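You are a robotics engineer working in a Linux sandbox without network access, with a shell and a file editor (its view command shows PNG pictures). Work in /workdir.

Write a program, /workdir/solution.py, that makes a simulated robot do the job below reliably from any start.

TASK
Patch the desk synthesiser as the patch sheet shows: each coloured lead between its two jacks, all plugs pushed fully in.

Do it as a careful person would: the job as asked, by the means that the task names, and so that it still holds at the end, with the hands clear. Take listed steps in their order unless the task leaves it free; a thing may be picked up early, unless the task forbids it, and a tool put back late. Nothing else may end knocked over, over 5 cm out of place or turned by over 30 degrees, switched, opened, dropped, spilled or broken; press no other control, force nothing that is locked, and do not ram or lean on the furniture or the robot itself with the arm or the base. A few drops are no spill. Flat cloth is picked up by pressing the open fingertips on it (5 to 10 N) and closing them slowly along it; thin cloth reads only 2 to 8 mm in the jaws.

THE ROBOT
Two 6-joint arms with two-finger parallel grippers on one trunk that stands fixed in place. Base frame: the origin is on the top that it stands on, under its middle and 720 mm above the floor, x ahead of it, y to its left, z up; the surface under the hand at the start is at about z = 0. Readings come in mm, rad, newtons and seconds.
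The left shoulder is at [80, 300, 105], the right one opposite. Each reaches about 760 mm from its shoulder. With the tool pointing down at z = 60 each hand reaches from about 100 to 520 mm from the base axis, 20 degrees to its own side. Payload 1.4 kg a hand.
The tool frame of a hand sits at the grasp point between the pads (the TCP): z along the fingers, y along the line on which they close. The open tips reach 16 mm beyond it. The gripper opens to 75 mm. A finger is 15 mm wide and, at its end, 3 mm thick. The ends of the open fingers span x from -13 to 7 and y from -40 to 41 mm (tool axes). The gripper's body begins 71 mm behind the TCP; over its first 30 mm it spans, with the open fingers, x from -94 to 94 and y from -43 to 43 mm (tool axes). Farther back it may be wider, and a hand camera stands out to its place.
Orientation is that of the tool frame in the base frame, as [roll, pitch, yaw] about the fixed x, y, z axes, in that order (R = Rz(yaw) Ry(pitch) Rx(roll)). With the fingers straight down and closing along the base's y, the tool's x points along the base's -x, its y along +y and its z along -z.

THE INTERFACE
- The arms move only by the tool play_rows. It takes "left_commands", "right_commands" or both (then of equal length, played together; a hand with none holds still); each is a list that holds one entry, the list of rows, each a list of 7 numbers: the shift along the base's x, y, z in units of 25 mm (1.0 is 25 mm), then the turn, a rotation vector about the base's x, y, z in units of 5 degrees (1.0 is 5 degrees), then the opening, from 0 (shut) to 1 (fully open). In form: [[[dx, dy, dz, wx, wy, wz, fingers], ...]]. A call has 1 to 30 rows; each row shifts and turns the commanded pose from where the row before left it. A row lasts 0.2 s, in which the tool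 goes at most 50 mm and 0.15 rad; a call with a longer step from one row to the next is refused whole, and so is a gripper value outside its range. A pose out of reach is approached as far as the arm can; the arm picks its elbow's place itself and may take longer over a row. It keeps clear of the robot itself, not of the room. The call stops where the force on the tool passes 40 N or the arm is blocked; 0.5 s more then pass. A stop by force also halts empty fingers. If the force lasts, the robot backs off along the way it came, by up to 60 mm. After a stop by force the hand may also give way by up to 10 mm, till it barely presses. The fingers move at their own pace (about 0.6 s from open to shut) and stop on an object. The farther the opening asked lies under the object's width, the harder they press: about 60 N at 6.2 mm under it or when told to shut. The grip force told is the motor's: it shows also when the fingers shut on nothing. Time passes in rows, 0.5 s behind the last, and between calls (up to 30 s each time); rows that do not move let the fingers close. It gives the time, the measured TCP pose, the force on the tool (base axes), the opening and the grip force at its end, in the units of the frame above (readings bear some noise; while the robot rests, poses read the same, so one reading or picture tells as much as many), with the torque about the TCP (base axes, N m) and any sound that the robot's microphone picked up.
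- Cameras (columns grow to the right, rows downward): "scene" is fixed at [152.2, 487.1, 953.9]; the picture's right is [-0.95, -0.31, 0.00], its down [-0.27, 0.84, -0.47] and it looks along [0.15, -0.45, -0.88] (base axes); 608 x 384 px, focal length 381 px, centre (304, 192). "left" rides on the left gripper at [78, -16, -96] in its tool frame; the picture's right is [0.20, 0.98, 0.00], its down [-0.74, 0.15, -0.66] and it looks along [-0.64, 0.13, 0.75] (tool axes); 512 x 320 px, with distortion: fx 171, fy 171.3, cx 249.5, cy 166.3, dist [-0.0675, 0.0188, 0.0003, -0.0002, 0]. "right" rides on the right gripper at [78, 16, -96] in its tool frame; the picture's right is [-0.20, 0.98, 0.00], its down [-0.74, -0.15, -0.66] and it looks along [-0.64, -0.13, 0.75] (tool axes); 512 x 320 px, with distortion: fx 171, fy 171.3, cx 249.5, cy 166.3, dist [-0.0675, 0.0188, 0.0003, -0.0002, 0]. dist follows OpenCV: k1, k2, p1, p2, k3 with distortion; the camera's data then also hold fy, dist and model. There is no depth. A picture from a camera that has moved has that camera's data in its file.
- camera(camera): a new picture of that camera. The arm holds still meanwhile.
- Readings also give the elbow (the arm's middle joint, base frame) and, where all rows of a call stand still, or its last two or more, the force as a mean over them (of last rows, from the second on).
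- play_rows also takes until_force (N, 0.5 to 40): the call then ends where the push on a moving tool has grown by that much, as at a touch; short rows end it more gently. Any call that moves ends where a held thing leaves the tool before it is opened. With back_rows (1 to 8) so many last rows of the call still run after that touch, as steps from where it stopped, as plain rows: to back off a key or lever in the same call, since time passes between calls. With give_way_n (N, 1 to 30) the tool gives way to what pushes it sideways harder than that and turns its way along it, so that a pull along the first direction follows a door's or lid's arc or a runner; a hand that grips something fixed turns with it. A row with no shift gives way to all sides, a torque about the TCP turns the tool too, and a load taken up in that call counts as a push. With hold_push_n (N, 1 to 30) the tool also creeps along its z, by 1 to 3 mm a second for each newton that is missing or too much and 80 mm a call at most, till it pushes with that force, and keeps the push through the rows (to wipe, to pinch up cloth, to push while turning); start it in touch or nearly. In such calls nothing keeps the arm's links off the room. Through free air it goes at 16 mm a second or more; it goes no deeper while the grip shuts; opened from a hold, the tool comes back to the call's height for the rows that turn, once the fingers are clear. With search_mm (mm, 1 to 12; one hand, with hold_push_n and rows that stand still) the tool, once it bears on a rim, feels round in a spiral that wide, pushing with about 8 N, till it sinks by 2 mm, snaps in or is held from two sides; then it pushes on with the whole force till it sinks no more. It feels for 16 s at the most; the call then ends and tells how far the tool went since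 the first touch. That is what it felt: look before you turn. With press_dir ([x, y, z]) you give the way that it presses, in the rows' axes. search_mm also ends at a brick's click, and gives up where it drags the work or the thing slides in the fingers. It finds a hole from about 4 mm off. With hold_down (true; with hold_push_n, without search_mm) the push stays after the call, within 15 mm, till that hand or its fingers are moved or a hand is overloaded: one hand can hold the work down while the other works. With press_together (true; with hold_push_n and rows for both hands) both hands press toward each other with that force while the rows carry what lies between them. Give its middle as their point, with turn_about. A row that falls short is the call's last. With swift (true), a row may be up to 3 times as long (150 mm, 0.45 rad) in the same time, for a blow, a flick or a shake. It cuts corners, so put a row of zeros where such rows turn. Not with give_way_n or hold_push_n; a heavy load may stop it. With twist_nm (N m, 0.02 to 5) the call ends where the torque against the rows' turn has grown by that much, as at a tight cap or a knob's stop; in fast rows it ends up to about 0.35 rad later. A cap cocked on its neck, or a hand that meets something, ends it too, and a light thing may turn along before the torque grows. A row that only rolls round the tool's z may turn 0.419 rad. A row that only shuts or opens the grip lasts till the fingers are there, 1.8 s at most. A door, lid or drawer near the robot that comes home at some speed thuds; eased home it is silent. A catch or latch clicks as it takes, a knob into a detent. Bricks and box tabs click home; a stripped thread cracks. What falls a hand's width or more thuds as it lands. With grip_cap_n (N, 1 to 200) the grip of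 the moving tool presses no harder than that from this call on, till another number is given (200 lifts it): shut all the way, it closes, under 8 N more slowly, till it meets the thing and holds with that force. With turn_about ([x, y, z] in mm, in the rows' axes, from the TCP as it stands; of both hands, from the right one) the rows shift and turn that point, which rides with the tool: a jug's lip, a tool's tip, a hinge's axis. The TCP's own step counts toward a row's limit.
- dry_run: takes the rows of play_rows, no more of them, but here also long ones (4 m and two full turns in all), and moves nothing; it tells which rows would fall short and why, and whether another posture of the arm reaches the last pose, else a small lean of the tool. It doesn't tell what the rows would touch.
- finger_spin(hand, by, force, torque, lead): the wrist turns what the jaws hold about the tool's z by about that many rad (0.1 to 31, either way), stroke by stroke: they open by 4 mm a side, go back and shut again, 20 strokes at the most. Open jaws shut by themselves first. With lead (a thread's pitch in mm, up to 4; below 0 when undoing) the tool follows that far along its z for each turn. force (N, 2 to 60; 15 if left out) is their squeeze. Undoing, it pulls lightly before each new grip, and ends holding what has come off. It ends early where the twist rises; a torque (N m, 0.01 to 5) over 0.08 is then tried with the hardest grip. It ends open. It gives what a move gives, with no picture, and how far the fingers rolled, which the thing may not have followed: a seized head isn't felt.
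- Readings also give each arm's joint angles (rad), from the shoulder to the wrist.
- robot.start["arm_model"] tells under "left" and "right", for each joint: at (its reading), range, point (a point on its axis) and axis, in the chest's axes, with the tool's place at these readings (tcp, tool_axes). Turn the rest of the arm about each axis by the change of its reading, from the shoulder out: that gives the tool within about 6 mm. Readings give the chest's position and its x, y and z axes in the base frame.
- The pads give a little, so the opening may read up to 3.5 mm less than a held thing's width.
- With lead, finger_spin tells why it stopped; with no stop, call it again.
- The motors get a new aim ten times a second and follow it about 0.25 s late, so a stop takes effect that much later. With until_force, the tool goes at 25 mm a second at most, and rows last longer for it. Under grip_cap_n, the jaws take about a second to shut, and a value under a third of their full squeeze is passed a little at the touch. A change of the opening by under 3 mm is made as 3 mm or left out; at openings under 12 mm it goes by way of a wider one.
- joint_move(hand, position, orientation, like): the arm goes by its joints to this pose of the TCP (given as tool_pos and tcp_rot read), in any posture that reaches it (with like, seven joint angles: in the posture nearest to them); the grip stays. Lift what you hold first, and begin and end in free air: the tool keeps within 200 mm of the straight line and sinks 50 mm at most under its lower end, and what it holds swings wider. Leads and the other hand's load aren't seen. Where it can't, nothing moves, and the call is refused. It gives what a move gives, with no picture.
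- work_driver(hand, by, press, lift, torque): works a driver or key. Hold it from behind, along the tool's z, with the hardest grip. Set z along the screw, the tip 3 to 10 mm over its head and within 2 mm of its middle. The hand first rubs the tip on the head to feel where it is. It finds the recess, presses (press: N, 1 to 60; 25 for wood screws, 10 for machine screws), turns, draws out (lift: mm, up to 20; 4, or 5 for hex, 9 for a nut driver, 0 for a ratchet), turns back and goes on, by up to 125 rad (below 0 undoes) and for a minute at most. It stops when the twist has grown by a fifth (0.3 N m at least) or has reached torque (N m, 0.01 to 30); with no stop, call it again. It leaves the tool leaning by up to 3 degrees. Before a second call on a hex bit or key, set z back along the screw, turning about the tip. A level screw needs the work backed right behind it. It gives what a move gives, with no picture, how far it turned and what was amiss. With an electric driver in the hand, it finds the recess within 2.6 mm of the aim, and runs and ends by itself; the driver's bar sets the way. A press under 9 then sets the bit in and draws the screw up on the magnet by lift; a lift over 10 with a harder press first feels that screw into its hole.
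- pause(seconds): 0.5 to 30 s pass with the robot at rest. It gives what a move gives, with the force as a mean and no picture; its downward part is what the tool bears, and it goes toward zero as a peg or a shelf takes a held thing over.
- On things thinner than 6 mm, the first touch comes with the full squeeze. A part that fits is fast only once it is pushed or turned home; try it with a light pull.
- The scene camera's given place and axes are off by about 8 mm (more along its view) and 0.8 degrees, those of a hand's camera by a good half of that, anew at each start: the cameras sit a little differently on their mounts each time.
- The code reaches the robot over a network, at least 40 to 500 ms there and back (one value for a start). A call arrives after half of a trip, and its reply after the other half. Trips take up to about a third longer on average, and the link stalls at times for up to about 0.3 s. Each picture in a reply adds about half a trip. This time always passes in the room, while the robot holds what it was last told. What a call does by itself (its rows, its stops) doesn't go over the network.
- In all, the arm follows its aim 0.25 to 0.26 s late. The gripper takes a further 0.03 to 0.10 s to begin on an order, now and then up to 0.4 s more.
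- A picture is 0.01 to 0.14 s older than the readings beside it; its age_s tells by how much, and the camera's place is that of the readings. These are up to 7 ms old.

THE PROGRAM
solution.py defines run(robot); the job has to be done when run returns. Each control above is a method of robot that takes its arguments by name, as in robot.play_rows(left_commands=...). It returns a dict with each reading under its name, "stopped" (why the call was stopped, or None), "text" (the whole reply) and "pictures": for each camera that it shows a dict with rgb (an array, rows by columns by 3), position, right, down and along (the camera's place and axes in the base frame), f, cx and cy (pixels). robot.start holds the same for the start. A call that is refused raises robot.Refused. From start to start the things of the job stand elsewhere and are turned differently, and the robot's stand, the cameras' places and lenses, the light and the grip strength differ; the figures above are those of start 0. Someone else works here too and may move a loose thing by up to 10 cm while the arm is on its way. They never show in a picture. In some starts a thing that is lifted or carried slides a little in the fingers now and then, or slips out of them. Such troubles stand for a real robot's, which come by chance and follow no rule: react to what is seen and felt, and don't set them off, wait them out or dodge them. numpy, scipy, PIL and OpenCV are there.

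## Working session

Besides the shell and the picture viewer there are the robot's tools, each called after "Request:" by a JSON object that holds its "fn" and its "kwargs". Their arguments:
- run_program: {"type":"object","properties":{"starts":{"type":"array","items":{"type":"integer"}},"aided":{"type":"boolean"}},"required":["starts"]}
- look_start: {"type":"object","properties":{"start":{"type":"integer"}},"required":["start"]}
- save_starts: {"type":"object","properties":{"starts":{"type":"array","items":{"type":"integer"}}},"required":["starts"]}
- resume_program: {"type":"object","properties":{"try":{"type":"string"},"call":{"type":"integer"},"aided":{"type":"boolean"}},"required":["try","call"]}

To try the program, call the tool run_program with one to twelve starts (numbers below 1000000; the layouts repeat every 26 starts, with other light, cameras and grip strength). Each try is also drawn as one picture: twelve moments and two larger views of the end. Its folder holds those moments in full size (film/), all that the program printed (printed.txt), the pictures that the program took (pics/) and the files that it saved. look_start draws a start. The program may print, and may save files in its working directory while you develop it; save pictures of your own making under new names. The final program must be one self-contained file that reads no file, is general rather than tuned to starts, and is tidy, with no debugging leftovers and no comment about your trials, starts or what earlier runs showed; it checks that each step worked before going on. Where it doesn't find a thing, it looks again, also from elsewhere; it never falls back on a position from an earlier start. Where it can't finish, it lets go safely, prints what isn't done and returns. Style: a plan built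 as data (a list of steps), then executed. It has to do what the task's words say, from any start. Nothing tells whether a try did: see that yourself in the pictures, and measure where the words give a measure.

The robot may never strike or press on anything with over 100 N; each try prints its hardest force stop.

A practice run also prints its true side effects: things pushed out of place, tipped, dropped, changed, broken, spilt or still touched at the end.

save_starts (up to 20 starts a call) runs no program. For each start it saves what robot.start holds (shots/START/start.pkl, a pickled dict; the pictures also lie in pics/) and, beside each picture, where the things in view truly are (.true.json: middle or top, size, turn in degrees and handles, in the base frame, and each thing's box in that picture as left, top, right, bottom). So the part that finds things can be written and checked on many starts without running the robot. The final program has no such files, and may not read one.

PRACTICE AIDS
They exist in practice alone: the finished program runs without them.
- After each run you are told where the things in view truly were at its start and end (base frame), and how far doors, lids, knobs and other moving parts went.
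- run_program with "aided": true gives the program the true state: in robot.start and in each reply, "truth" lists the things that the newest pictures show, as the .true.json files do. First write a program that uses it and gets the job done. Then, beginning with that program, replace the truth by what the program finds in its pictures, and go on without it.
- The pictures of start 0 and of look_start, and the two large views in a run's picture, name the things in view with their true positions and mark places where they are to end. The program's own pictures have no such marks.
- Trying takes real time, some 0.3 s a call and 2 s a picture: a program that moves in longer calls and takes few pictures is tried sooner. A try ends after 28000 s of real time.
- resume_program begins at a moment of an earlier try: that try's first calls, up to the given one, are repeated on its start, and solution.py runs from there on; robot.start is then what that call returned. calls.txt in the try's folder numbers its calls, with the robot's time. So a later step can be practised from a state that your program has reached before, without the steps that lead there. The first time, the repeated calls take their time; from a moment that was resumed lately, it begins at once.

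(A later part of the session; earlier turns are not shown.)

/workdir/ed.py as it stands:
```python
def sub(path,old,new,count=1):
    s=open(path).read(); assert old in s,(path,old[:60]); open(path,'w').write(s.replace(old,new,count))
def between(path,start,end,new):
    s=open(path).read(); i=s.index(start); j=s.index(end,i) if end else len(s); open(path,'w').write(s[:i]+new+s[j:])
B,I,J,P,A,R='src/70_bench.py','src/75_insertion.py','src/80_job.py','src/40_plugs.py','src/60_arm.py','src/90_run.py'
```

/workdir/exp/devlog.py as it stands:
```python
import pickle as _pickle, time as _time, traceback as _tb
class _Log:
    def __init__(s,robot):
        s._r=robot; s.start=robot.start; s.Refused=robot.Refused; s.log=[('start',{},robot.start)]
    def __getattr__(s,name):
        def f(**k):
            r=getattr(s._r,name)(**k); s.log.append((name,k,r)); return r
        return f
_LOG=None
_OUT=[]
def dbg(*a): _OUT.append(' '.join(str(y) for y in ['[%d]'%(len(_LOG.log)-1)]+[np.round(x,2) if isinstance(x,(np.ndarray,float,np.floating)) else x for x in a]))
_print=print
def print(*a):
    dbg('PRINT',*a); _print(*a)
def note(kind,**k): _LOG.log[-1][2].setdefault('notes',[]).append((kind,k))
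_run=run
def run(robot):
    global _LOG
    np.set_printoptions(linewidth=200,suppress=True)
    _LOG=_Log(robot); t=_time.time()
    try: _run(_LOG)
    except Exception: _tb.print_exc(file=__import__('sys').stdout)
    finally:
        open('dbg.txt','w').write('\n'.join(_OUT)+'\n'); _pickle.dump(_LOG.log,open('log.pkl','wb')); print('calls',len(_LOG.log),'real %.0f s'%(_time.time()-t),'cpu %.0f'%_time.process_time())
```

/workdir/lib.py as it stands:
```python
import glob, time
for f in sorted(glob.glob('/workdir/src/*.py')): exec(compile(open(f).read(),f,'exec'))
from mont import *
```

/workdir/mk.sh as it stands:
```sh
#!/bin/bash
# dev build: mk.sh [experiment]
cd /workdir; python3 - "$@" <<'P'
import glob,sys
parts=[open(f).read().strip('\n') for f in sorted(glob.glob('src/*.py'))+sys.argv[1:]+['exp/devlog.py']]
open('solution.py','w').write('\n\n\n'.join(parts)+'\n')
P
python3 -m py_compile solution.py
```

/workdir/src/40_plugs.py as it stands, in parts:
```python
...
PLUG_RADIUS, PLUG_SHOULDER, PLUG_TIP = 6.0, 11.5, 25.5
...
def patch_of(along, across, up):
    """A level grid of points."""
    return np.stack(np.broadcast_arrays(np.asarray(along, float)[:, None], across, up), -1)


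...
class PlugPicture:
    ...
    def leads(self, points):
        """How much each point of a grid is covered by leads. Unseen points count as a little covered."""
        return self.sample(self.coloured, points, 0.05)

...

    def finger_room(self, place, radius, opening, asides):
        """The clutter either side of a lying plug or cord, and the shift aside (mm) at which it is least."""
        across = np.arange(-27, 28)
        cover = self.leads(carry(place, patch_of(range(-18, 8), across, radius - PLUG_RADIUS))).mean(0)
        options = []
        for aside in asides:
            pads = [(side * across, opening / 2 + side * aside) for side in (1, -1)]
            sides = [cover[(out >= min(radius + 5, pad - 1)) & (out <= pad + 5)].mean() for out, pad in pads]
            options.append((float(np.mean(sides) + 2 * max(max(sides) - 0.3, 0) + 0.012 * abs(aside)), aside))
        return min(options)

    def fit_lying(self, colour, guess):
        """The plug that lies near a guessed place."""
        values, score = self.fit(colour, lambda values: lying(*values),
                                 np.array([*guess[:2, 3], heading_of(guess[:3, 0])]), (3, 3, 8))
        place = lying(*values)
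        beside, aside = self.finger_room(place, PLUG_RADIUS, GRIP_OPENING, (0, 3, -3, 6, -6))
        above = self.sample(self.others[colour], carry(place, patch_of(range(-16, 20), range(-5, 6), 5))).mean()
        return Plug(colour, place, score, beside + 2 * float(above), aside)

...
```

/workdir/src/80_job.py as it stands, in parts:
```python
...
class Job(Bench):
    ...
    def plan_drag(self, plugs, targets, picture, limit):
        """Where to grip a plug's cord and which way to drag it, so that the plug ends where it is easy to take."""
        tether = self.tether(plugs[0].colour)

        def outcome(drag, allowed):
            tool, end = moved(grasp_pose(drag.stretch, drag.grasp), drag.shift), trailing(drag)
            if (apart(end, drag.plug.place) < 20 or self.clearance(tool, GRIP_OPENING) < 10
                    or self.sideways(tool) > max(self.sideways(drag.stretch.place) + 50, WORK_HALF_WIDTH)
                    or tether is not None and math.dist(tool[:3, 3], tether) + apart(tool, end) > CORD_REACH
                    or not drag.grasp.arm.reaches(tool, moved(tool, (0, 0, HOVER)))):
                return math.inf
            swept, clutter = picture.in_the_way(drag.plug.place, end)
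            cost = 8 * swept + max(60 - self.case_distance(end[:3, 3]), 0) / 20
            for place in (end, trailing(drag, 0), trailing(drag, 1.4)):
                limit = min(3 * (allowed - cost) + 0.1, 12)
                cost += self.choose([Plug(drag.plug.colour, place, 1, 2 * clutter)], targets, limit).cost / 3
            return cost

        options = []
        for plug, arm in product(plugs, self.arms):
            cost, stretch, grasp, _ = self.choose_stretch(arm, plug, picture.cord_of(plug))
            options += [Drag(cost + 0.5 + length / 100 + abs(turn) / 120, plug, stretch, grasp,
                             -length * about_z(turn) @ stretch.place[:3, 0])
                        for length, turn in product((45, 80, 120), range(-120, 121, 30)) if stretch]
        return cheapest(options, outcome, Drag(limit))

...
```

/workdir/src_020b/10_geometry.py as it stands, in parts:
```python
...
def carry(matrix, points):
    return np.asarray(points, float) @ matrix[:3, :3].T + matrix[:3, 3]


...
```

View /workdir/tmp/a.png

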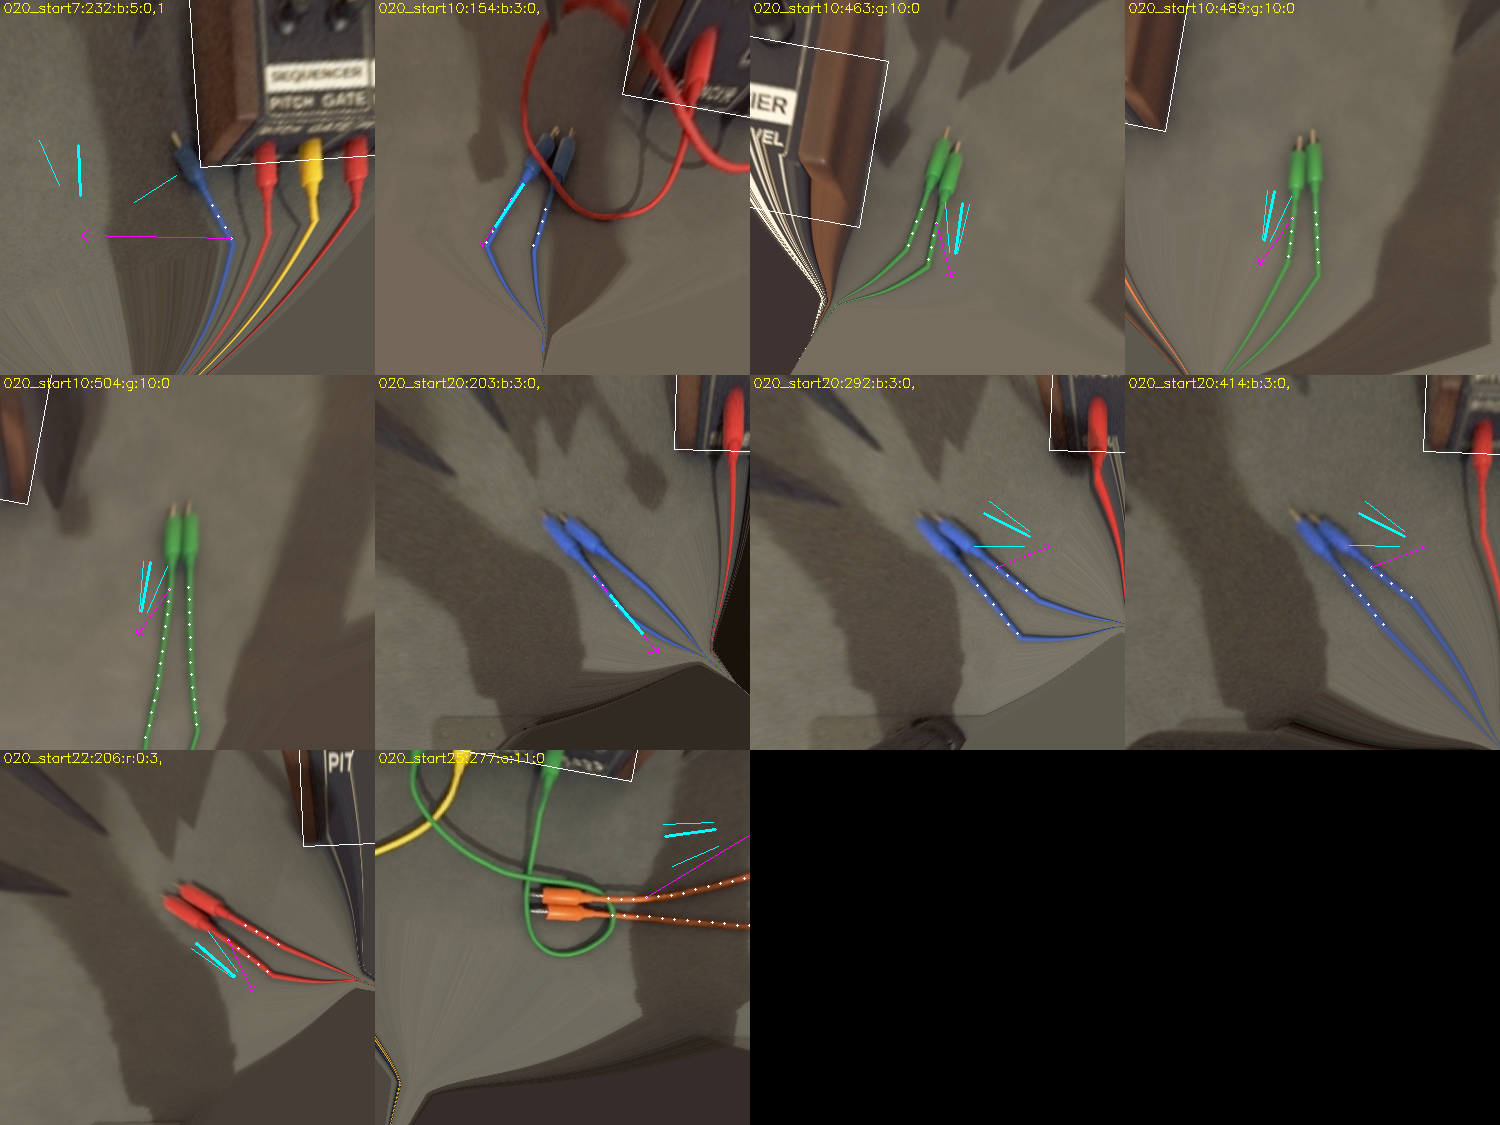

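```bash
cd /workdir && python3 - <<'E'
from ed import *
between(P,'    def finger_room','    def fit_lying','''    def finger_room(self, place, radius, opening, asides):
        """The clutter either side of a lying plug or cord, and the shift aside (mm) at which it is least.

        A plug in the fingers' way counts much more than a cord.
        """
        across = np.arange(-34, 35)
        cover = self.leads(carry(place, patch_of(range(-26, 17), across, radius - PLUG_RADIUS))).astype(np.float32)
        thick = cv2.morphologyEx(cover, cv2.MORPH_OPEN, cv2.getStructuringElement(cv2.MORPH_ELLIPSE, (9, 9)))
        options = []
        for aside in asides:
            pads = [(side * across, opening / 2 + side * aside) for side in (1, -1)]
            ways = [(out >= min(radius + 5, pad - 1)) & (out <= pad + 5) for out, pad in pads]
            options.append((float(np.mean([cover[9:-9, way].mean() for way in ways]) + 0.012 * abs(aside)
                                  + 2.5 * max(0, *(thick[9:-9, way].mean() - 0.08 for way in ways))), aside))
        return min(options)

''')
sub(J,'product((45, 80, 120), range','product((55, 85, 120), range')
E
python3 exp/dragt.py 020_start7:232:b:5:0,1,2,3,8 020_start10:154:b:3:0,2,9,11 020_start10:463:g:10:0,2,9,11,1,8,5 020_start20:292:b:3:0,2,1,8,9,11 020_start13:294:y:1:0,2,3,5,8,7,10,9,11 020_start13:298:y:1:0,2,3,5,8,7,10,9,11 020_start13:120:y:1:3,5,8 020_start8:184:g:7:1,8,3,5,10; python3 exp/ev.py
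```

```text
020_start7:232:b:5:0,1,2,3,8 ['(272,329,29)0.96/0.03+0']
   pick inf None 0.1s 2.7s drag 4.9 ('(272,329,29)', 'at', '(211,294,29)', '0.62/0.03+0', 'left', (False, 2, 0, 0, 15.0), array([  2., 120.,   0.]), '(265,415,1)')
020_start10:154:b:3:0,2,9,11 ['(321,370,-20)0.85/0.53-6', '(325,388,-32)0.81/0.73+6']
   pick 4.9 ('left', (False, 28, 0, 0, 28.0)) 0.2s 6.8s drag 1.3 ('(325,388,-32)', 'at', '(292,410,-32)', '1.00/0.00+0', 'left', (False, 2, 0, 0, 15.0), array([-46.,  29.,   0.]), '(278,418,-33)')
020_start10:463:g:10:0,2,9,11,1,8,5 ['(352,-157,-19)0.92/1.41-6', '(343,-166,-14)0.91/1.09+6']
   pick 11.4 ('right', (False, 28, 0, 0, 28.0)) 0.1s 0.4s drag 1.8 ('(343,-166,-14)', 'at', '(304,-156,-14)', '1.00/0.00+0', 'right', (False, 2, 0, 0, 15.0), array([-53., -15.,   0.]), '(290,-177,-8)')
020_start20:292:b:3:0,2,1,8,9,11 ['(226,286,40)0.90/1.15-6', '(226,270,52)0.85/0.95+6', '(250,512,155)0.67/2.86+0']
   pick 9.2 ('left', (False, 28, 0, 0, 28.0)) 0.1s 1.0s drag 2.4 ('(226,270,52)', 'at', '(201,238,52)', '1.00/0.00+0', 'left', (False, 2, 0, 0, 15.0), array([ 21., -51.,   0.]), '(238,222,64)')
020_start13:294:y:1:0,2,3,5,8,7,10,9,11 ['(162,-230,-77)0.95/0.00+0']
   pick 0.2 ('left', (False, 28, 0, 0, 28.0)) 0.1s 0.1s drag 0.2 None
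020_start13:298:y:1:0,2,3,5,8,7,10,9,11 ['(161,-231,-77)0.96/0.00+0']
   pick 0.2 ('left', (False, 28, 0, 0, 28.0)) 0.1s 0.1s drag 0.2 None
020_start13:120:y:1:3,5,8 ['(276,-223,-28)0.96/0.07+0']
   pick inf None 0.1s 0.2s drag 2.7 ('(276,-223,-28)', 'at', '(232,-200,-28)', '0.92/0.01+0', 'right', (False, 12, 0, 0, 15.0), array([-29.,  47.,   0.]), '(244,-180,-34)')
time 1.06
single 192 score hist [  5   5   4   2   4   5 167]
   err along/across rms [1.9 1.2] clutter pct [0.   0.   0.   0.05 0.24 0.54]
pair 118 score hist [ 3  0  1  4 11 35 64]
   err along/across rms [1.2 1.4] clutter pct [0.91 1.29 1.48 1.75 1.94 2.41]
false 24 score hist [ 0 14  8  1  0  0  1]
best of pair [ 2  0  1  2  3 18 39] [('018_start7', 231, 'red'), ('018_start7', 242, 'red'), ('018_start7', 239, 'red'), ('018_start7', 234, 'red'), ('020_start10', 172, 'blue')]
0.95/0.00 (418,-271) 018_start24 125 green
0.76/2.80 (271,616) 018_start7 347 blue
0.75/2.32 (209,510) 017_start21 459 yellow
0.74/0.00 (421,-281) 017_start1 1496 orange
0.72/2.17 (172,710) 018_start22 163 blue
0.72/0.15 (277,-82) 017_start1 290 blue
0.72/1.07 (247,514) 020_start20 223 blue
0.71/0.58 (254,519) 020_start20 223 blue
0.70/0.04 (267,83) 018_start22 430 blue
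0.70/0.16 (229,10) 017_start10 981 orange
0.70/2.82 (329,553) 017_start12 473 blue
0.69/0.28 (223,137) 018_start22 430 red
0.69/0.06 (287,-75) 017_start1 803 blue
0.69/0.94 (329,-332) 020_start17 39 yellowTraceback (most recent call last):
  File "/workdir/exp/dragt.py", line 7, in <module>
    run,i,c,jack,seated=a.split(':'); L=log(run); n,k,r=L[int(i)]; nt=dict(r['notes'])['plugs']
                                                                           ~^^^^^^^^^
KeyError: 'notes'
```

View /workdir/tmp/a.png

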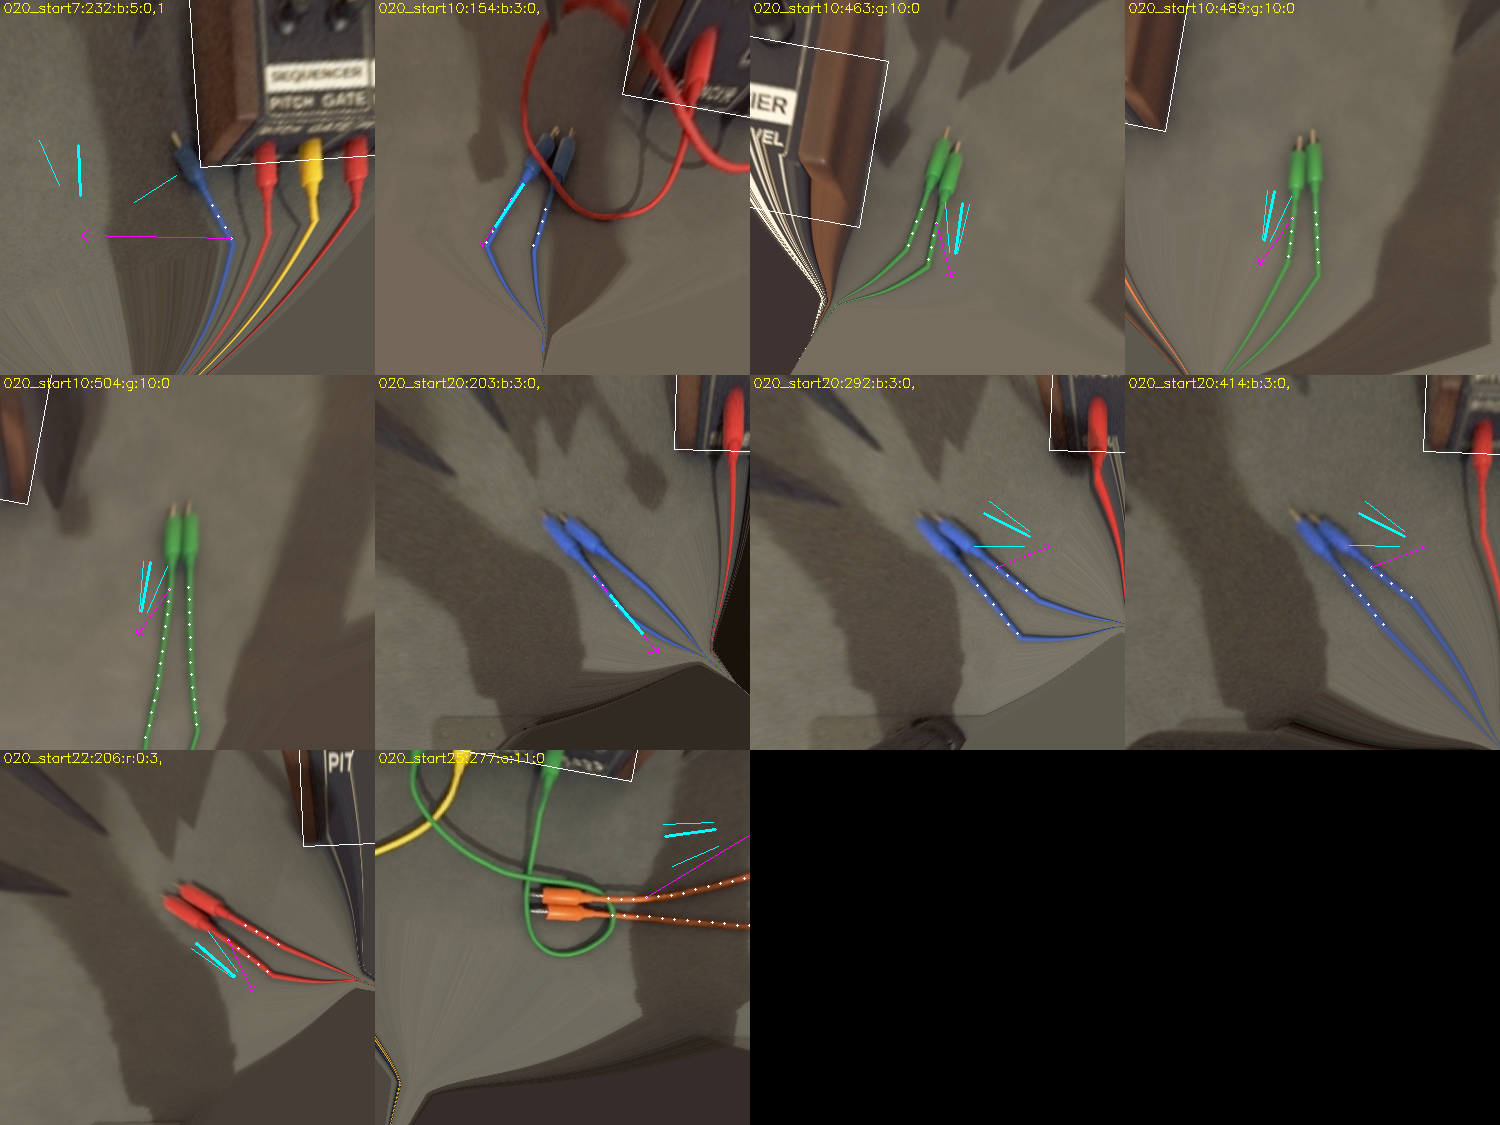

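```bash
cd /workdir && ./mk.sh && rm -rf src_021 && cp -r src src_021
```

```text
(no output)
```

Request:
{"fn": "run_program", "kwargs": {"starts": [33,36,34,46,48,51,28,31,38,44,49,50], "aided": true}}

```text
start 33: the program ran to its end; ended at 697 s after 372 calls; force stops 0; side effects: none; picture: runs/021_start33/film.png
truly, at the start (base frame, mm): red patch lead middle [206.0, 460.0, 3.0]; red plug middle [329.0, 475.0, 6.0], turned -92.0 degrees; red plug middle [328.0, 435.0, 6.0], turned -92.0 degrees; yellow patch lead middle [322.0, -218.0, 3.0]; yellow plug middle [428.0, -154.0, 6.0], turned -68.0 degrees; yellow plug middle [443.0, -191.0, 6.0], turned -68.0 degrees; blue patch lead middle [319.0, 357.0, 3.0]; blue plug middle [429.0, 416.0, 6.0], turned -71.0 degrees; blue plug middle [442.0, 378.0, 6.0], turned -71.0 degrees; green patch lead middle [345.0, -326.0, 3.0]; green plug middle [448.0, -257.0, 6.0], turned -65.0 degrees; green plug middle [464.0, -293.0, 6.0], turned -65.0 degrees; orange patch lead middle [376.0, -403.0, 3.0]; orange plug middle [488.0, -348.0, 6.0], turned -73.0 degrees; orange plug middle [499.0, -386.0, 6.0], turned -73.0 degrees; desk synthesiser middle [351.0, 106.0, 36.0], turned -87.0 degrees
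truly, at the end (base frame, mm): red patch lead middle [154.0, 245.0, 15.0]; red plug middle [273.0, 213.0, 30.0], turned -87.0 degrees; red plug middle [268.0, 277.0, 30.0], turned -86.0 degrees; yellow patch lead middle [188.0, 128.0, 14.0]; yellow plug middle [285.0, 22.0, 30.0], turned -87.0 degrees; yellow plug middle [271.0, 245.0, 30.0], turned -86.0 degrees; blue patch lead middle [159.0, 145.0, 22.0]; blue plug middle [275.0, 181.0, 30.0], turned -86.0 degrees; blue plug middle [279.0, 117.0, 30.0], turned 93.0 degrees; green patch lead middle [173.0, -3.0, 14.0]; green plug middle [288.0, -42.0, 30.0], turned -87.0 degrees; green plug middle [283.0, 53.0, 30.0], turned -86.0 degrees; orange patch lead middle [174.0, -55.0, 14.0]; orange plug middle [291.0, -74.0, 30.0], turned -86.0 degrees; orange plug middle [287.0, -10.0, 30.0], turned -87.0 degrees; ball grille middle [263.0, -760.0, 143.0], turned -90.0 degrees
The synthesiser is patched.
calls 373 real 1656 s cpu 66

start 36: the program ran to its end; ended at 2010 s after 922 calls; force stops 0; side effects: none; picture: runs/021_start36/film.png
truly, at the start (base frame, mm): red patch lead middle [426.0, 441.0, 3.0]; red plug middle [530.0, 503.0, 6.0], turned -69.0 degrees; yellow patch lead middle [400.0, -270.0, 6.0]; yellow plug middle [494.0, -190.0, 6.0], turned -60.0 degrees; yellow plug middle [514.0, -224.0, 6.0], turned -60.0 degrees; blue patch lead middle [219.0, 427.0, 3.0]; blue plug middle [341.0, 407.0, 6.0], turned -109.0 degrees; blue plug middle [328.0, 369.0, 6.0], turned -109.0 degrees; green patch lead middle [260.0, -184.0, 3.0]; green plug middle [377.0, -227.0, 6.0], turned -120.0 degrees; green plug middle [357.0, -262.0, 6.0], turned -120.0 degrees; orange patch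 lead middle [344.0, -395.0, 3.0]; orange plug middle [465.0, -368.0, 6.0], turned -87.0 degrees; orange plug middle [467.0, -408.0, 6.0], turned -87.0 degrees; desk synthesiser middle [409.0, 102.0, 36.0], turned -100.0 degrees; patch sheet middle [629.0, 115.0, 133.0], turned -90.0 degrees
truly, at the end (base frame, mm): yellow patch lead middle [165.0, -45.0, 11.0]; yellow plug middle [107.0, -242.0, 7.0], turned 165.0 degrees; blue patch lead middle [239.0, 204.0, 13.0]; green patch lead middle [87.0, -142.0, 3.0]; green plug middle [133.0, -239.0, 6.0], turned -170.0 degrees; green plug middle [131.0, -268.0, 6.0], turned -162.0 degrees; ball grille middle [313.0, -760.0, 143.0], turned -90.0 degrees; diffuser block middle [248.0, 623.0, 15.0], turned -89.0 degrees; new capsule middle [333.0, -615.0, 27.0], turned -90.0 degrees; diffuser block middle [248.0, 699.0, 15.0], turned -96.0 degrees; diffuser block middle [324.0, 699.0, 40.0], turned -87.0 degrees; capsule holder middle [333.0, -615.0, 8.0], turned -84.0 degrees; diffuser block middle [400.0, 623.0, 53.0], turned -90.0 degrees; diffuser block middle [248.0, 775.0, 28.0], turned -85.0 degrees; microphone body middle [313.0, -760.0, 65.0], turned -90.0 degrees; diffuser block middle [324.0, 775.0, 28.0], turned -85.0 degrees
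ellow lead into SEQUENCER GATE: the left arm was stopped: left hand out of reach, approached as far as the arm can
red lead into SEQUENCER PITCH: the left arm was stopped: stopped in row 27 (left hand): the arm was blocked; the commanded pose is now the measured one
red lead into SEQUENCER PITCH: the left arm fell short of [368. 298.  40.]
red lead into SEQUENCER PITCH: the left arm fell short of [371. 299.  40.]
red lead into OSCILLATOR PITCH: the left arm fell short of [389. 293.  25.]
green lead into AMPLIFIER IN: no green plug was found
green lead into AMPLIFIER IN: no green plug was found
green lead into AMPLIFIER IN: no green plug was found
green lead into FILTER OUT: no green plug was found
green lead into FILTER OUT: no green plug was found
green lead into FILTER OUT: no green plug was found
red lead into SEQUENCER PITCH: the left arm was stopped: stopped in row 18 (left hand): the arm was blocked; the commanded pose is now the measured one
red lead into SEQUENCER PITCH: the left arm fell short of [284. 216.  28.]
red lead into SEQUENCER PITCH: the left arm fell short of [258. 187.  30.]
yellow lead into SEQUENCER GATE: the left arm fell short of [235. 292. 140.]
yellow lead into SEQUENCER GATE: no yellow plug was found
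yellow lead into SEQUENCER GATE: the left arm was stopped: left hand out of reach, approached as far as the arm can
green lead into FILTER OUT: the left arm was stopped: left hand out of reach, approached as far as the arm can
green lead into FILTER OUT: the left arm was stopped: left hand out of reach, approached as far as the arm can
green lead into FILTER OUT: the left arm was stopped: left hand out of reach, approached as far as the arm can
green lead into AMPLIFIER IN: the left arm was stopped: left hand out of reach, approached as far as the arm can
green lead into AMPLIFIER IN: the left arm was stopped: left hand out of reach, approached as far as the arm can
green lead into AMPLIFIER IN: the left arm was stopped: left hand out of reach, approached as far as the arm can
red lead into SEQUENCER PITCH: the left arm fell short of [303. 333.  25.]
green lead into AMPLIFIER IN: the left arm was stopped: left hand out of reach, approached as far as the arm can
green lead into AMPLIFIER IN: the green plug didn't go into AMPLIFIER IN
green lead into AMPLIFIER IN: the green plug didn't go into AMPLIFIER IN
Not done: green lead into AMPLIFIER IN; green lead into FILTER OUT; yellow lead into SEQUENCER GATE
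calls 923 real 3039 s cpu 238

start 34: the program ran to its end; ended at 1253 s after 616 calls; force stops 0; side effects: none; picture: runs/021_start34/film.png
truly, at the start (base frame, mm): red patch lead middle [395.0, 375.0, 3.0]; red plug middle [517.0, 396.0, 6.0], turned -89.0 degrees; red plug middle [517.0, 356.0, 6.0], turned -89.0 degrees; yellow patch lead middle [210.0, -281.0, 3.0]; yellow plug middle [331.0, -258.0, 6.0], turned -89.0 degrees; yellow plug middle [332.0, -298.0, 6.0], turned -89.0 degrees; blue patch lead middle [269.0, 298.0, 3.0]; blue plug middle [392.0, 316.0, 6.0], turned -91.0 degrees; blue plug middle [391.0, 276.0, 6.0], turned -91.0 degrees; green patch lead middle [401.0, -237.0, 3.0]; green plug middle [522.0, -267.0, 6.0], turned -113.0 degrees; green plug middle [506.0, -304.0, 6.0], turned -113.0 degrees; orange patch lead middle [252.0, -444.0, 3.0]; orange plug middle [371.0, -410.0, 6.0], turned -83.0 degrees; orange plug middle [376.0, -450.0, 6.0], turned -83.0 degrees; diffuser block middle [400.0, 523.0, 53.0], turned -90.0 degrees
truly, at the end (base frame, mm): red patch lead middle [258.0, 134.0, 14.0]; red plug middle [377.0, 108.0, 30.0], turned -85.0 degrees; red plug middle [372.0, 171.0, 30.0], turned -85.0 degrees; yellow patch lead middle [296.0, 19.0, 11.0]; yellow plug middle [394.0, -84.0, 29.0], turned -85.0 degrees; yellow plug middle [374.0, 139.0, 30.0], turned -84.0 degrees; blue patch lead middle [268.0, 37.0, 12.0]; blue plug middle [386.0, 12.0, 30.0], turned -85.0 degrees; blue plug middle [380.0, 76.0, 30.0], turned -85.0 degrees; green patch lead middle [358.0, -129.0, 24.0]; green plug middle [392.0, -51.0, 30.0], turned 95.0 degrees; green plug middle [400.0, -147.0, 30.0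], turned 97.0 degrees; orange patch lead middle [285.0, -162.0, 17.0]; orange plug middle [403.0, -179.0, 30.0], turned -85.0 degrees; orange plug middle [397.0, -116.0, 30.0], turned -85.0 degrees; diffuser block middle [324.0, 523.0, 28.0], turned -94.0 degrees
green lead into FILTER OUT: the right arm fell short of [348. -61. 105.]
green lead into FILTER OUT: the right arm fell short of [ 260. -238.  105.]
The synthesiser is patched.
calls 617 real 2614 s cpu 111

start 46: the program ran to its end; ended at 750 s after 320 calls; force stops 0; side effects: none; picture: runs/021_start46/film.png
truly, at the start (base frame, mm): red patch lead middle [364.0, 282.0, 3.0]; red plug middle [486.0, 301.0, 6.0], turned -90.0 degrees; red plug middle [486.0, 261.0, 6.0], turned -90.0 degrees; yellow patch lead middle [391.0, -285.0, 3.0]; yellow plug middle [510.0, -265.0, 6.0], turned -84.0 degrees; yellow plug middle [515.0, -304.0, 6.0], turned -84.0 degrees; blue patch lead middle [159.0, 196.0, 3.0]; blue plug middle [244.0, 287.0, 6.0], turned -52.0 degrees; blue plug middle [268.0, 255.0, 6.0], turned -52.0 degrees; green patch lead middle [276.0, -324.0, 3.0]; green plug middle [389.0, -274.0, 6.0], turned -75.0 degrees; green plug middle [399.0, -312.0, 6.0], turned -75.0 degrees; orange patch lead middle [188.0, -464.0, 3.0]; orange plug middle [302.0, -417.0, 6.0], turned -77.0 degrees; orange plug middle [311.0, -456.0, 6.0], turned -77.0 degrees; new capsule middle [283.0, -715.0, 27.0], turned -90.0 degrees
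truly, at the end (base frame, mm): red patch lead middle [188.0, 139.0, 13.0]; red plug middle [302.0, 98.0, 30.0], turned -93.0 degrees; red plug middle [305.0, 162.0, 30.0], turned -92.0 degrees; yellow patch lead middle [207.0, 23.0, 17.0]; yellow plug middle [293.0, -93.0, 30.0], turned -93.0 degrees; yellow plug middle [303.0, 130.0, 30.0], turned -92.0 degrees; blue patch lead middle [183.0, 43.0, 14.0]; blue plug middle [297.0, 2.0, 30.0], turned -93.0 degrees; blue plug middle [300.0, 66.0, 30.0], turned -92.0 degrees; green patch lead middle [179.0, -107.0, 17.0]; green plug middle [290.0, -157.0, 30.0], turned -93.0 degrees; green plug middle [294.0, -62.0, 30.0], turned -93.0 degrees; orange patch lead middle [174.0, -158.0, 13.0]; orange plug middle [288.0, -189.0, 30.0], turned -93.0 degrees; orange plug middle [291.0, -126.0, 30.0], turned -92.0 degrees; diffuser block middle [274.0, 599.0, 40.0], turned -87.0 degrees
The synthesiser is patched.
calls 321 real 1638 s cpu 71

start 48: the program ran to its end; ended at 579 s after 316 calls; force stops 0; side effects: none; picture: runs/021_start48/film.png
truly, at the start (base frame, mm): red patch lead middle [253.0, 369.0, 4.0]; red plug middle [376.0, 388.0, 6.0], turned -88.0 degrees; red plug middle [374.0, 351.0, 6.0], turned -100.0 degrees; yellow patch lead middle [320.0, -283.0, 3.0]; yellow plug middle [443.0, -268.0, 6.0], turned -92.0 degrees; yellow plug middle [442.0, -308.0, 6.0], turned -92.0 degrees; blue patch lead middle [295.0, 351.0, 4.0]; blue plug middle [407.0, 292.0, 6.0], turned -126.0 degrees; blue plug middle [380.0, 264.0, 6.0], turned -128.0 degrees; green patch lead middle [196.0, -380.0, 3.0]; green plug middle [315.0, -345.0, 6.0], turned -83.0 degrees; green plug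 middle [320.0, -385.0, 6.0], turned -83.0 degrees; orange patch lead middle [167.0, -451.0, 3.0]; orange plug middle [289.0, -430.0, 6.0], turned -90.0 degrees; orange plug middle [290.0, -470.0, 6.0], turned -90.0 degrees; diffuser block middle [350.0, 523.0, 53.0], turned -90.0 degrees
truly, at the end (base frame, mm): red patch lead middle [197.0, 132.0, 15.0]; red plug middle [311.0, 177.0, 30.0], turned -88.0 degrees; red plug middle [313.0, 113.0, 30.0], turned -88.0 degrees; yellow patch lead middle [225.0, 31.0, 15.0]; yellow plug middle [319.0, -78.0, 30.0], turned -89.0 degrees; yellow plug middle [312.0, 145.0, 30.0], turned -88.0 degrees; blue patch lead middle [200.0, 55.0, 12.0]; blue plug middle [316.0, 17.0, 30.0], turned -88.0 degrees; blue plug middle [314.0, 81.0, 30.0], turned -88.0 degrees; green patch lead middle [206.0, -101.0, 15.0]; green plug middle [321.0, -142.0, 30.0], turned -88.0 degrees; green plug middle [318.0, -47.0, 30.0], turned -88.0 degrees; orange patch lead middle [205.0, -150.0, 15.0]; orange plug middle [322.0, -174.0, 30.0], turned -88.0 degrees; orange plug middle [320.0, -111.0, 30.0], turned -88.0 degrees; diffuser block middle [274.0, 599.0, 40.0], turned -87.0 degrees
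The synthesiser is patched.
calls 317 real 1451 s cpu 62

start 51: the program ran to its end; ended at 1050 s after 535 calls; force stops 0; side effects: none; picture: runs/021_start51/film.png
truly, at the start (base frame, mm): red patch lead middle [413.0, 368.0, 3.0]; red plug middle [535.0, 350.0, 6.0], turned -108.0 degrees; red plug middle [523.0, 311.0, 6.0], turned -108.0 degrees; yellow patch lead middle [274.0, -323.0, 3.0]; yellow plug middle [396.0, -301.0, 6.0], turned -89.0 degrees; yellow plug middle [397.0, -341.0, 6.0], turned -89.0 degrees; blue patch lead middle [333.0, 225.0, 3.0]; blue plug middle [443.0, 281.0, 6.0], turned -72.0 degrees; blue plug middle [455.0, 243.0, 6.0], turned -72.0 degrees; green patch lead middle [401.0, -479.0, 3.0]; green plug middle [507.0, -414.0, 6.0], turned -68.0 degrees; green plug middle [522.0, -452.0, 6.0], turned -68.0 degrees; orange patch lead middle [242.0, -538.0, 3.0]; orange plug middle [345.0, -469.0, 6.0], turned -65.0 degrees; orange plug middle [362.0, -505.0, 6.0], turned -65.0 degrees; diffuser block middle [400.0, 473.0, 53.0], turned -90.0 degrees
truly, at the end (base frame, mm): red patch lead middle [244.0, 120.0, 15.0]; red plug middle [353.0, 70.0, 30.0], turned -99.0 degrees; red plug middle [363.0, 133.0, 30.0], turned -99.0 degrees; yellow patch lead middle [274.0, 7.0, 15.0]; yellow plug middle [324.0, -120.0, 30.0], turned -99.0 degrees; yellow plug middle [358.0, 102.0, 30.0], turned -99.0 degrees; blue patch lead middle [231.0, 40.0, 19.0]; blue plug middle [347.0, 39.0, 30.0], turned -99.0 degrees; blue plug middle [339.0, -25.0, 30.0], turned -99.0 degrees; green patch lead middle [211.0, -123.0, 21.0]; green plug middle [329.0, -88.0, 30.0], turned -98.0 degrees; green plug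 middle [314.0, -183.0, 30.0], turned -99.0 degrees; orange patch lead middle [204.0, -152.0, 12.0]; orange plug middle [309.0, -214.0, 30.0], turned -99.0 degrees; orange plug middle [319.0, -151.0, 30.0], turned -99.0 degrees; diffuser block middle [248.0, 625.0, 28.0], turned -85.0 degrees
blue lead into OSCILLATOR RAMP: the left arm was stopped: stopped in row 18 (left hand): the arm was blocked; the commanded pose is now the measured one
blue lead into OSCILLATOR RAMP: the left arm fell short of [329.  47. 105.]
blue lead into FILTER IN: the right arm fell short of [256.  26.  25.]
blue lead into FILTER IN: the left arm fell short of [242. 198.  25.]
The synthesiser is patched.
calls 536 real 2282 s cpu 99

start 28: the program ran to its end; ended at 754 s after 348 calls; force stops 0; side effects: none; picture: runs/021_start28/film.png
truly, at the start (base frame, mm): red patch lead middle [403.0, 439.0, 3.0]; red plug middle [526.0, 451.0, 6.0], turned -94.0 degrees; red plug middle [523.0, 411.0, 6.0], turned -94.0 degrees; yellow patch lead middle [379.0, -274.0, 3.0]; yellow plug middle [499.0, -249.0, 6.0], turned -85.0 degrees; yellow plug middle [503.0, -289.0, 6.0], turned -85.0 degrees; blue patch lead middle [202.0, 351.0, 3.0]; blue plug middle [326.0, 354.0, 6.0], turned -98.0 degrees; blue plug middle [321.0, 314.0, 6.0], turned -98.0 degrees; green patch lead middle [215.0, -324.0, 3.0]; green plug middle [338.0, -306.0, 6.0], turned -91.0 degrees; green plug middle [337.0, -347.0, 6.0], turned -91.0 degrees; orange patch lead middle [357.0, -356.0, 3.0]; orange plug middle [460.0, -425.0, 6.0], turned -114.0 degrees; desk synthesiser middle [452.0, 38.0, 36.0], turned -91.0 degrees; diffuser block middle [400.0, 573.0, 53.0], turned -90.0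 degrees
truly, at the end (base frame, mm): red patch lead middle [261.0, 190.0, 15.0]; red plug middle [377.0, 151.0, 30.0], turned -91.0 degrees; red plug middle [378.0, 215.0, 30.0], turned -91.0 degrees; yellow patch lead middle [285.0, 72.0, 17.0]; yellow plug middle [373.0, -41.0, 30.0], turned -91.0 degrees; yellow plug middle [377.0, 183.0, 30.0], turned -90.0 degrees; blue patch lead middle [259.0, 92.0, 12.0]; blue plug middle [375.0, 55.0, 30.0], turned -91.0 degrees; blue plug middle [376.0, 119.0, 30.0], turned -91.0 degrees; green patch lead middle [256.0, -73.0, 17.0]; green plug middle [372.0, -105.0, 30.0], turned 89.0 degrees; green plug middle [374.0, -9.0, 30.0], turned 89.0 degrees; orange patch lead middle [261.0, -80.0, 15.0]; orange plug middle [372.0, -137.0, 30.0], turned -91.0 degrees; orange plug middle [373.0, -73.0, 30.0], turned -91.0 degrees; diffuser block middle [248.0, 573.0, 15.0], turned -89.0 degrees
The synthesiser is patched.
calls 349 real 1708 s cpu 73

start 31: the program ran to its end; ended at 914 s after 438 calls; force stops 0; side effects: none; picture: runs/021_start31/film.png
truly, at the start (base frame, mm): red patch lead middle [327.0, 302.0, 3.0]; red plug middle [417.0, 384.0, 6.0], turned -62.0 degrees; red plug middle [442.0, 352.0, 6.0], turned -56.0 degrees; yellow patch lead middle [244.0, -253.0, 3.0]; yellow plug middle [367.0, -263.0, 6.0], turned -104.0 degrees; yellow plug middle [358.0, -302.0, 6.0], turned -104.0 degrees; blue patch lead middle [293.0, 305.0, 5.0]; blue plug middle [418.0, 298.0, 6.0], turned -99.0 degrees; blue plug middle [407.0, 262.0, 6.0], turned -104.0 degrees; green patch lead middle [335.0, -373.0, 3.0]; green plug middle [450.0, -328.0, 6.0], turned -78.0 degrees; green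 plug middle [458.0, -367.0, 6.0], turned -77.0 degrees; orange patch lead middle [441.0, -383.0, 4.0]; orange plug middle [562.0, -355.0, 6.0], turned -88.0 degrees; orange plug middle [564.0, -395.0, 6.0], turned -88.0 degrees; diffuser block middle [400.0, 523.0, 53.0], turned -90.0 degrees
truly, at the end (base frame, mm): red patch lead middle [236.0, 130.0, 15.0]; red plug middle [349.0, 107.0, 30.0], turned -94.0 degrees; red plug middle [353.0, 171.0, 30.0], turned -93.0 degrees; yellow patch lead middle [254.0, 33.0, 14.0]; yellow plug middle [337.0, -84.0, 30.0], turned -94.0 degrees; yellow plug middle [351.0, 139.0, 30.0], turned -93.0 degrees; blue patch lead middle [231.0, 65.0, 15.0]; blue plug middle [343.0, 11.0, 30.0], turned -94.0 degrees; blue plug middle [346.0, 75.0, 30.0], turned -93.0 degrees; green patch lead middle [223.0, -99.0, 14.0]; green plug middle [333.0, -148.0, 30.0], turned -94.0 degrees; green plug middle [339.0, -53.0, 30.0], turned -93.0 degrees; orange patch lead middle [219.0, -129.0, 15.0]; orange plug middle [331.0, -180.0, 30.0], turned -94.0 degrees; orange plug middle [335.0, -116.0, 30.0], turned -93.0 degrees; diffuser block middle [324.0, 599.0, 40.0], turned -87.0 degrees
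The synthesiser is patched.
calls 439 real 2160 s cpu 71

start 38: the program ran to its end; ended at 704 s after 347 calls; force stops 0; side effects: none; picture: runs/021_start38/film.png
truly, at the start (base frame, mm): red patch lead middle [433.0, 398.0, 3.0]; red plug middle [542.0, 456.0, 6.0], turned -71.0 degrees; yellow patch lead middle [383.0, -314.0, 3.0]; yellow plug middle [489.0, -250.0, 6.0], turned -68.0 degrees; yellow plug middle [504.0, -287.0, 6.0], turned -68.0 degrees; blue patch lead middle [185.0, 195.0, 3.0]; blue plug middle [289.0, 262.0, 6.0], turned -66.0 degrees; blue plug middle [305.0, 225.0, 6.0], turned -66.0 degrees; green patch lead middle [394.0, -386.0, 3.0]; green plug middle [506.0, -333.0, 6.0], turned -74.0 degrees; green plug middle [517.0, -371.0, 6.0], turned -74.0 degrees; orange patch lead middle [262.0, -388.0, 3.0]; orange plug middle [385.0, -397.0, 6.0], turned -105.0 degrees; orange plug middle [375.0, -437.0, 6.0], turned -103.0 degrees; desk synthesiser middle [422.0, 48.0, 36.0], turned -89.0 degrees; diffuser block middle [400.0, 573.0, 53.0], turned -90.0 degrees
truly, at the end (base frame, mm): red patch lead middle [234.0, 196.0, 15.0]; red plug middle [351.0, 160.0, 30.0], turned -90.0 degrees; red plug middle [351.0, 224.0, 30.0], turned -90.0 degrees; yellow patch lead middle [260.0, 80.0, 16.0]; yellow plug middle [350.0, -32.0, 30.0], turned -91.0 degrees; yellow plug middle [351.0, 192.0, 30.0], turned -90.0 degrees; blue patch lead middle [235.0, 99.0, 12.0]; blue plug middle [351.0, 64.0, 30.0], turned -90.0 degrees; blue plug middle [351.0, 128.0, 30.0], turned -90.0 degrees; green patch lead middle [242.0, -66.0, 13.0]; green plug middle [350.0, -96.0, 30.0], turned -91.0 degrees; green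 plug middle [351.0, 0.0, 30.0], turned -90.0 degrees; orange patch lead middle [229.0, -101.0, 15.0]; orange plug middle [350.0, -64.0, 30.0], turned -90.0 degrees; orange plug middle [350.0, -128.0, 30.0], turned -90.0 degrees; diffuser block middle [248.0, 573.0, 15.0], turned -89.0 degrees
The synthesiser is patched.
calls 348 real 1739 s cpu 69

start 44: the program ran to its end; ended at 620 s after 333 calls; force stops 0; side effects: none; picture: runs/021_start44/film.png
truly, at the start (base frame, mm): red patch lead middle [237.0, 341.0, 3.0]; red plug middle [355.0, 303.0, 6.0], turned -117.0 degrees; red plug middle [337.0, 267.0, 6.0], turned -117.0 degrees; yellow patch lead middle [307.0, -356.0, 3.0]; blue patch lead middle [352.0, 254.0, 3.0]; blue plug middle [470.0, 287.0, 6.0], turned -117.0 degrees; blue plug middle [453.0, 251.0, 6.0], turned -117.0 degrees; green patch lead middle [397.0, -444.0, 3.0]; green plug middle [517.0, -414.0, 6.0], turned -66.0 degrees; orange patch lead middle [220.0, -479.0, 3.0]; orange plug middle [341.0, -504.0, 6.0], turned -111.0 degrees; orange plug middle [327.0, -541.0, 6.0], turned -111.0 degrees; diffuser block middle [400.0, 473.0, 53.0], turned -90.0 degrees; diffuser block middle [324.0, 473.0, 28.0], turned -94.0 degrees; diffuser block middle [248.0, 473.0, 15.0], turned -89.0 degrees; diffuser block middle [400.0, 549.0, 53.0], turned -91.0 degrees
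truly, at the end (base frame, mm): red patch lead middle [225.0, 102.0, 15.0]; red plug middle [343.0, 119.0, 30.0], turned -95.0 degrees; red plug middle [338.0, 56.0, 30.0], turned -96.0 degrees; yellow patch lead middle [240.0, -16.0, 14.0]; yellow plug middle [320.0, -135.0, 30.0], turned -96.0 degrees; yellow plug middle [340.0, 87.0, 30.0], turned -95.0 degrees; blue patch lead middle [220.0, 8.0, 14.0]; blue plug middle [329.0, -40.0, 30.0], turned -96.0 degrees; blue plug middle [335.0, 24.0, 30.0], turned -95.0 degrees; green patch lead middle [205.0, -144.0, 15.0]; green plug middle [314.0, -199.0, 30.0], turned -95.0 degrees; green plug middle [323.0, -104.0, 30.0], turned -95.0 degrees; orange patch lead middle [198.0, -188.0, 20.0]; orange plug middle [317.0, -168.0, 30.0], turned -97.0 degrees; orange plug middle [312.0, -231.0, 30.0], turned -95.0 degrees; diffuser block middle [248.0, 625.0, 28.0], turned -85.0 degrees
The synthesiser is patched.
calls 334 real 1520 s cpu 56

start 49: the program ran to its end; ended at 956 s after 524 calls; force stops 0; side effects: none; picture: runs/021_start49/film.png
truly, at the start (base frame, mm): red patch lead middle [423.0, 227.0, 3.0]; red plug middle [545.0, 234.0, 6.0], turned -94.0 degrees; red plug middle [542.0, 194.0, 6.0], turned -94.0 degrees; yellow patch lead middle [216.0, -351.0, 3.0]; yellow plug middle [340.0, -357.0, 6.0], turned -102.0 degrees; yellow plug middle [331.0, -396.0, 6.0], turned -102.0 degrees; blue patch lead middle [309.0, 252.0, 3.0]; blue plug middle [425.0, 208.0, 6.0], turned -120.0 degrees; blue plug middle [405.0, 174.0, 6.0], turned -120.0 degrees; green patch lead middle [364.0, -394.0, 3.0]; green plug middle [487.0, -377.0, 6.0], turned -91.0 degrees; green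 plug middle [486.0, -417.0, 6.0], turned -91.0 degrees; orange patch lead middle [387.0, -537.0, 3.0]; orange plug middle [509.0, -511.0, 6.0], turned -88.0 degrees; orange plug middle [510.0, -551.0, 6.0], turned -88.0 degrees; diffuser block middle [400.0, 423.0, 53.0], turned -90.0 degrees
truly, at the end (base frame, mm): red patch lead middle [248.0, 57.0, 14.0]; red plug middle [370.0, 79.0, 30.0], turned -98.0 degrees; red plug middle [361.0, 16.0, 30.0], turned -99.0 degrees; yellow patch lead middle [265.0, -51.0, 18.0]; yellow plug middle [366.0, 47.0, 30.0], turned 86.0 degrees; yellow plug middle [333.0, -174.0, 30.0], turned -99.0 degrees; blue patch lead middle [245.0, -10.0, 14.0]; blue plug middle [347.0, -79.0, 30.0], turned -99.0 degrees; blue plug middle [356.0, -16.0, 30.0], turned -98.0 degrees; green patch lead middle [219.0, -175.0, 15.0]; green plug middle [324.0, -238.0, 30.0], turned -99.0 degrees; green plug middle [338.0, -143.0, 30.0], turned -98.0 degrees; orange patch lead middle [208.0, -225.0, 15.0]; orange plug middle [319.0, -269.0, 30.0], turned -98.0 degrees; orange plug middle [328.0, -206.0, 30.0], turned -98.0 degrees; diffuser block middle [248.0, 575.0, 28.0], turned -85.0 degrees
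red lead into SEQUENCER PITCH: the red cord doesn't lie as thought
The synthesiser is patched.
calls 525 real 2232 s cpu 97

start 50: the program ran to its end; ended at 1002 s after 510 calls; force stops 0; side effects: none; picture: runs/021_start50/film.png
truly, at the start (base frame, mm): red patch lead middle [457.0, 283.0, 38.0]; red plug middle [539.0, 359.0, 6.0], turned -59.0 degrees; red plug middle [561.0, 324.0, 6.0], turned -59.0 degrees; yellow patch lead middle [216.0, -291.0, 3.0]; yellow plug middle [315.0, -217.0, 6.0], turned -62.0 degrees; yellow plug middle [334.0, -252.0, 6.0], turned -62.0 degrees; blue patch lead middle [337.0, 367.0, 3.0]; blue plug middle [460.0, 380.0, 6.0], turned -93.0 degrees; blue plug middle [458.0, 340.0, 6.0], turned -93.0 degrees; green patch lead middle [328.0, -284.0, 6.0]; green plug middle [451.0, -285.0, 6.0], turned -101.0 degrees; green plug middle [443.0, -324.0, 6.0], turned -101.0 degrees; orange patch lead middle [380.0, -447.0, 3.0]; orange plug middle [484.0, -379.0, 6.0], turned -66.0 degrees; orange plug middle [500.0, -416.0, 6.0], turned -66.0 degrees; desk synthesiser middle [419.0, 57.0, 36.0], turned -87.0 degrees
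truly, at the end (base frame, mm): red patch lead middle [278.0, 127.0, 23.0]; red plug middle [341.0, 231.0, 30.0], turned -88.0 degrees; red plug middle [344.0, 167.0, 30.0], turned -88.0 degrees; yellow patch lead middle [259.0, 99.0, 15.0]; yellow plug middle [351.0, -24.0, 30.0], turned -88.0 degrees; yellow plug middle [343.0, 199.0, 30.0], turned -87.0 degrees; blue patch lead middle [233.0, 81.0, 14.0]; blue plug middle [348.0, 72.0, 30.0], turned -88.0 degrees; blue plug middle [345.0, 135.0, 30.0], turned -88.0 degrees; green patch lead middle [269.0, 13.0, 18.0]; green plug middle [350.0, 8.0, 30.0], turned -88.0 degrees; green plug middle [354.0, -88.0, 30.0], turned -88.0 degrees; orange patch lead middle [237.0, -96.0, 14.0]; orange plug middle [354.0, -120.0, 30.0], turned -88.0 degrees; orange plug middle [352.0, -56.0, 30.0], turned -88.0 degrees; diffuser block middle [248.0, 573.0, 15.0], turned -89.0 degrees
yellow lead into SEQUENCER GATE: the fingers closed to 3.0 mm, not on the yellow plug
green lead into AMPLIFIER IN: the left arm fell short of [248.  13.  28.]
green lead into AMPLIFIER IN: the left arm fell short of [269. 271.  28.]
The synthesiser is patched.
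calls 511 real 2201 s cpu 93
```

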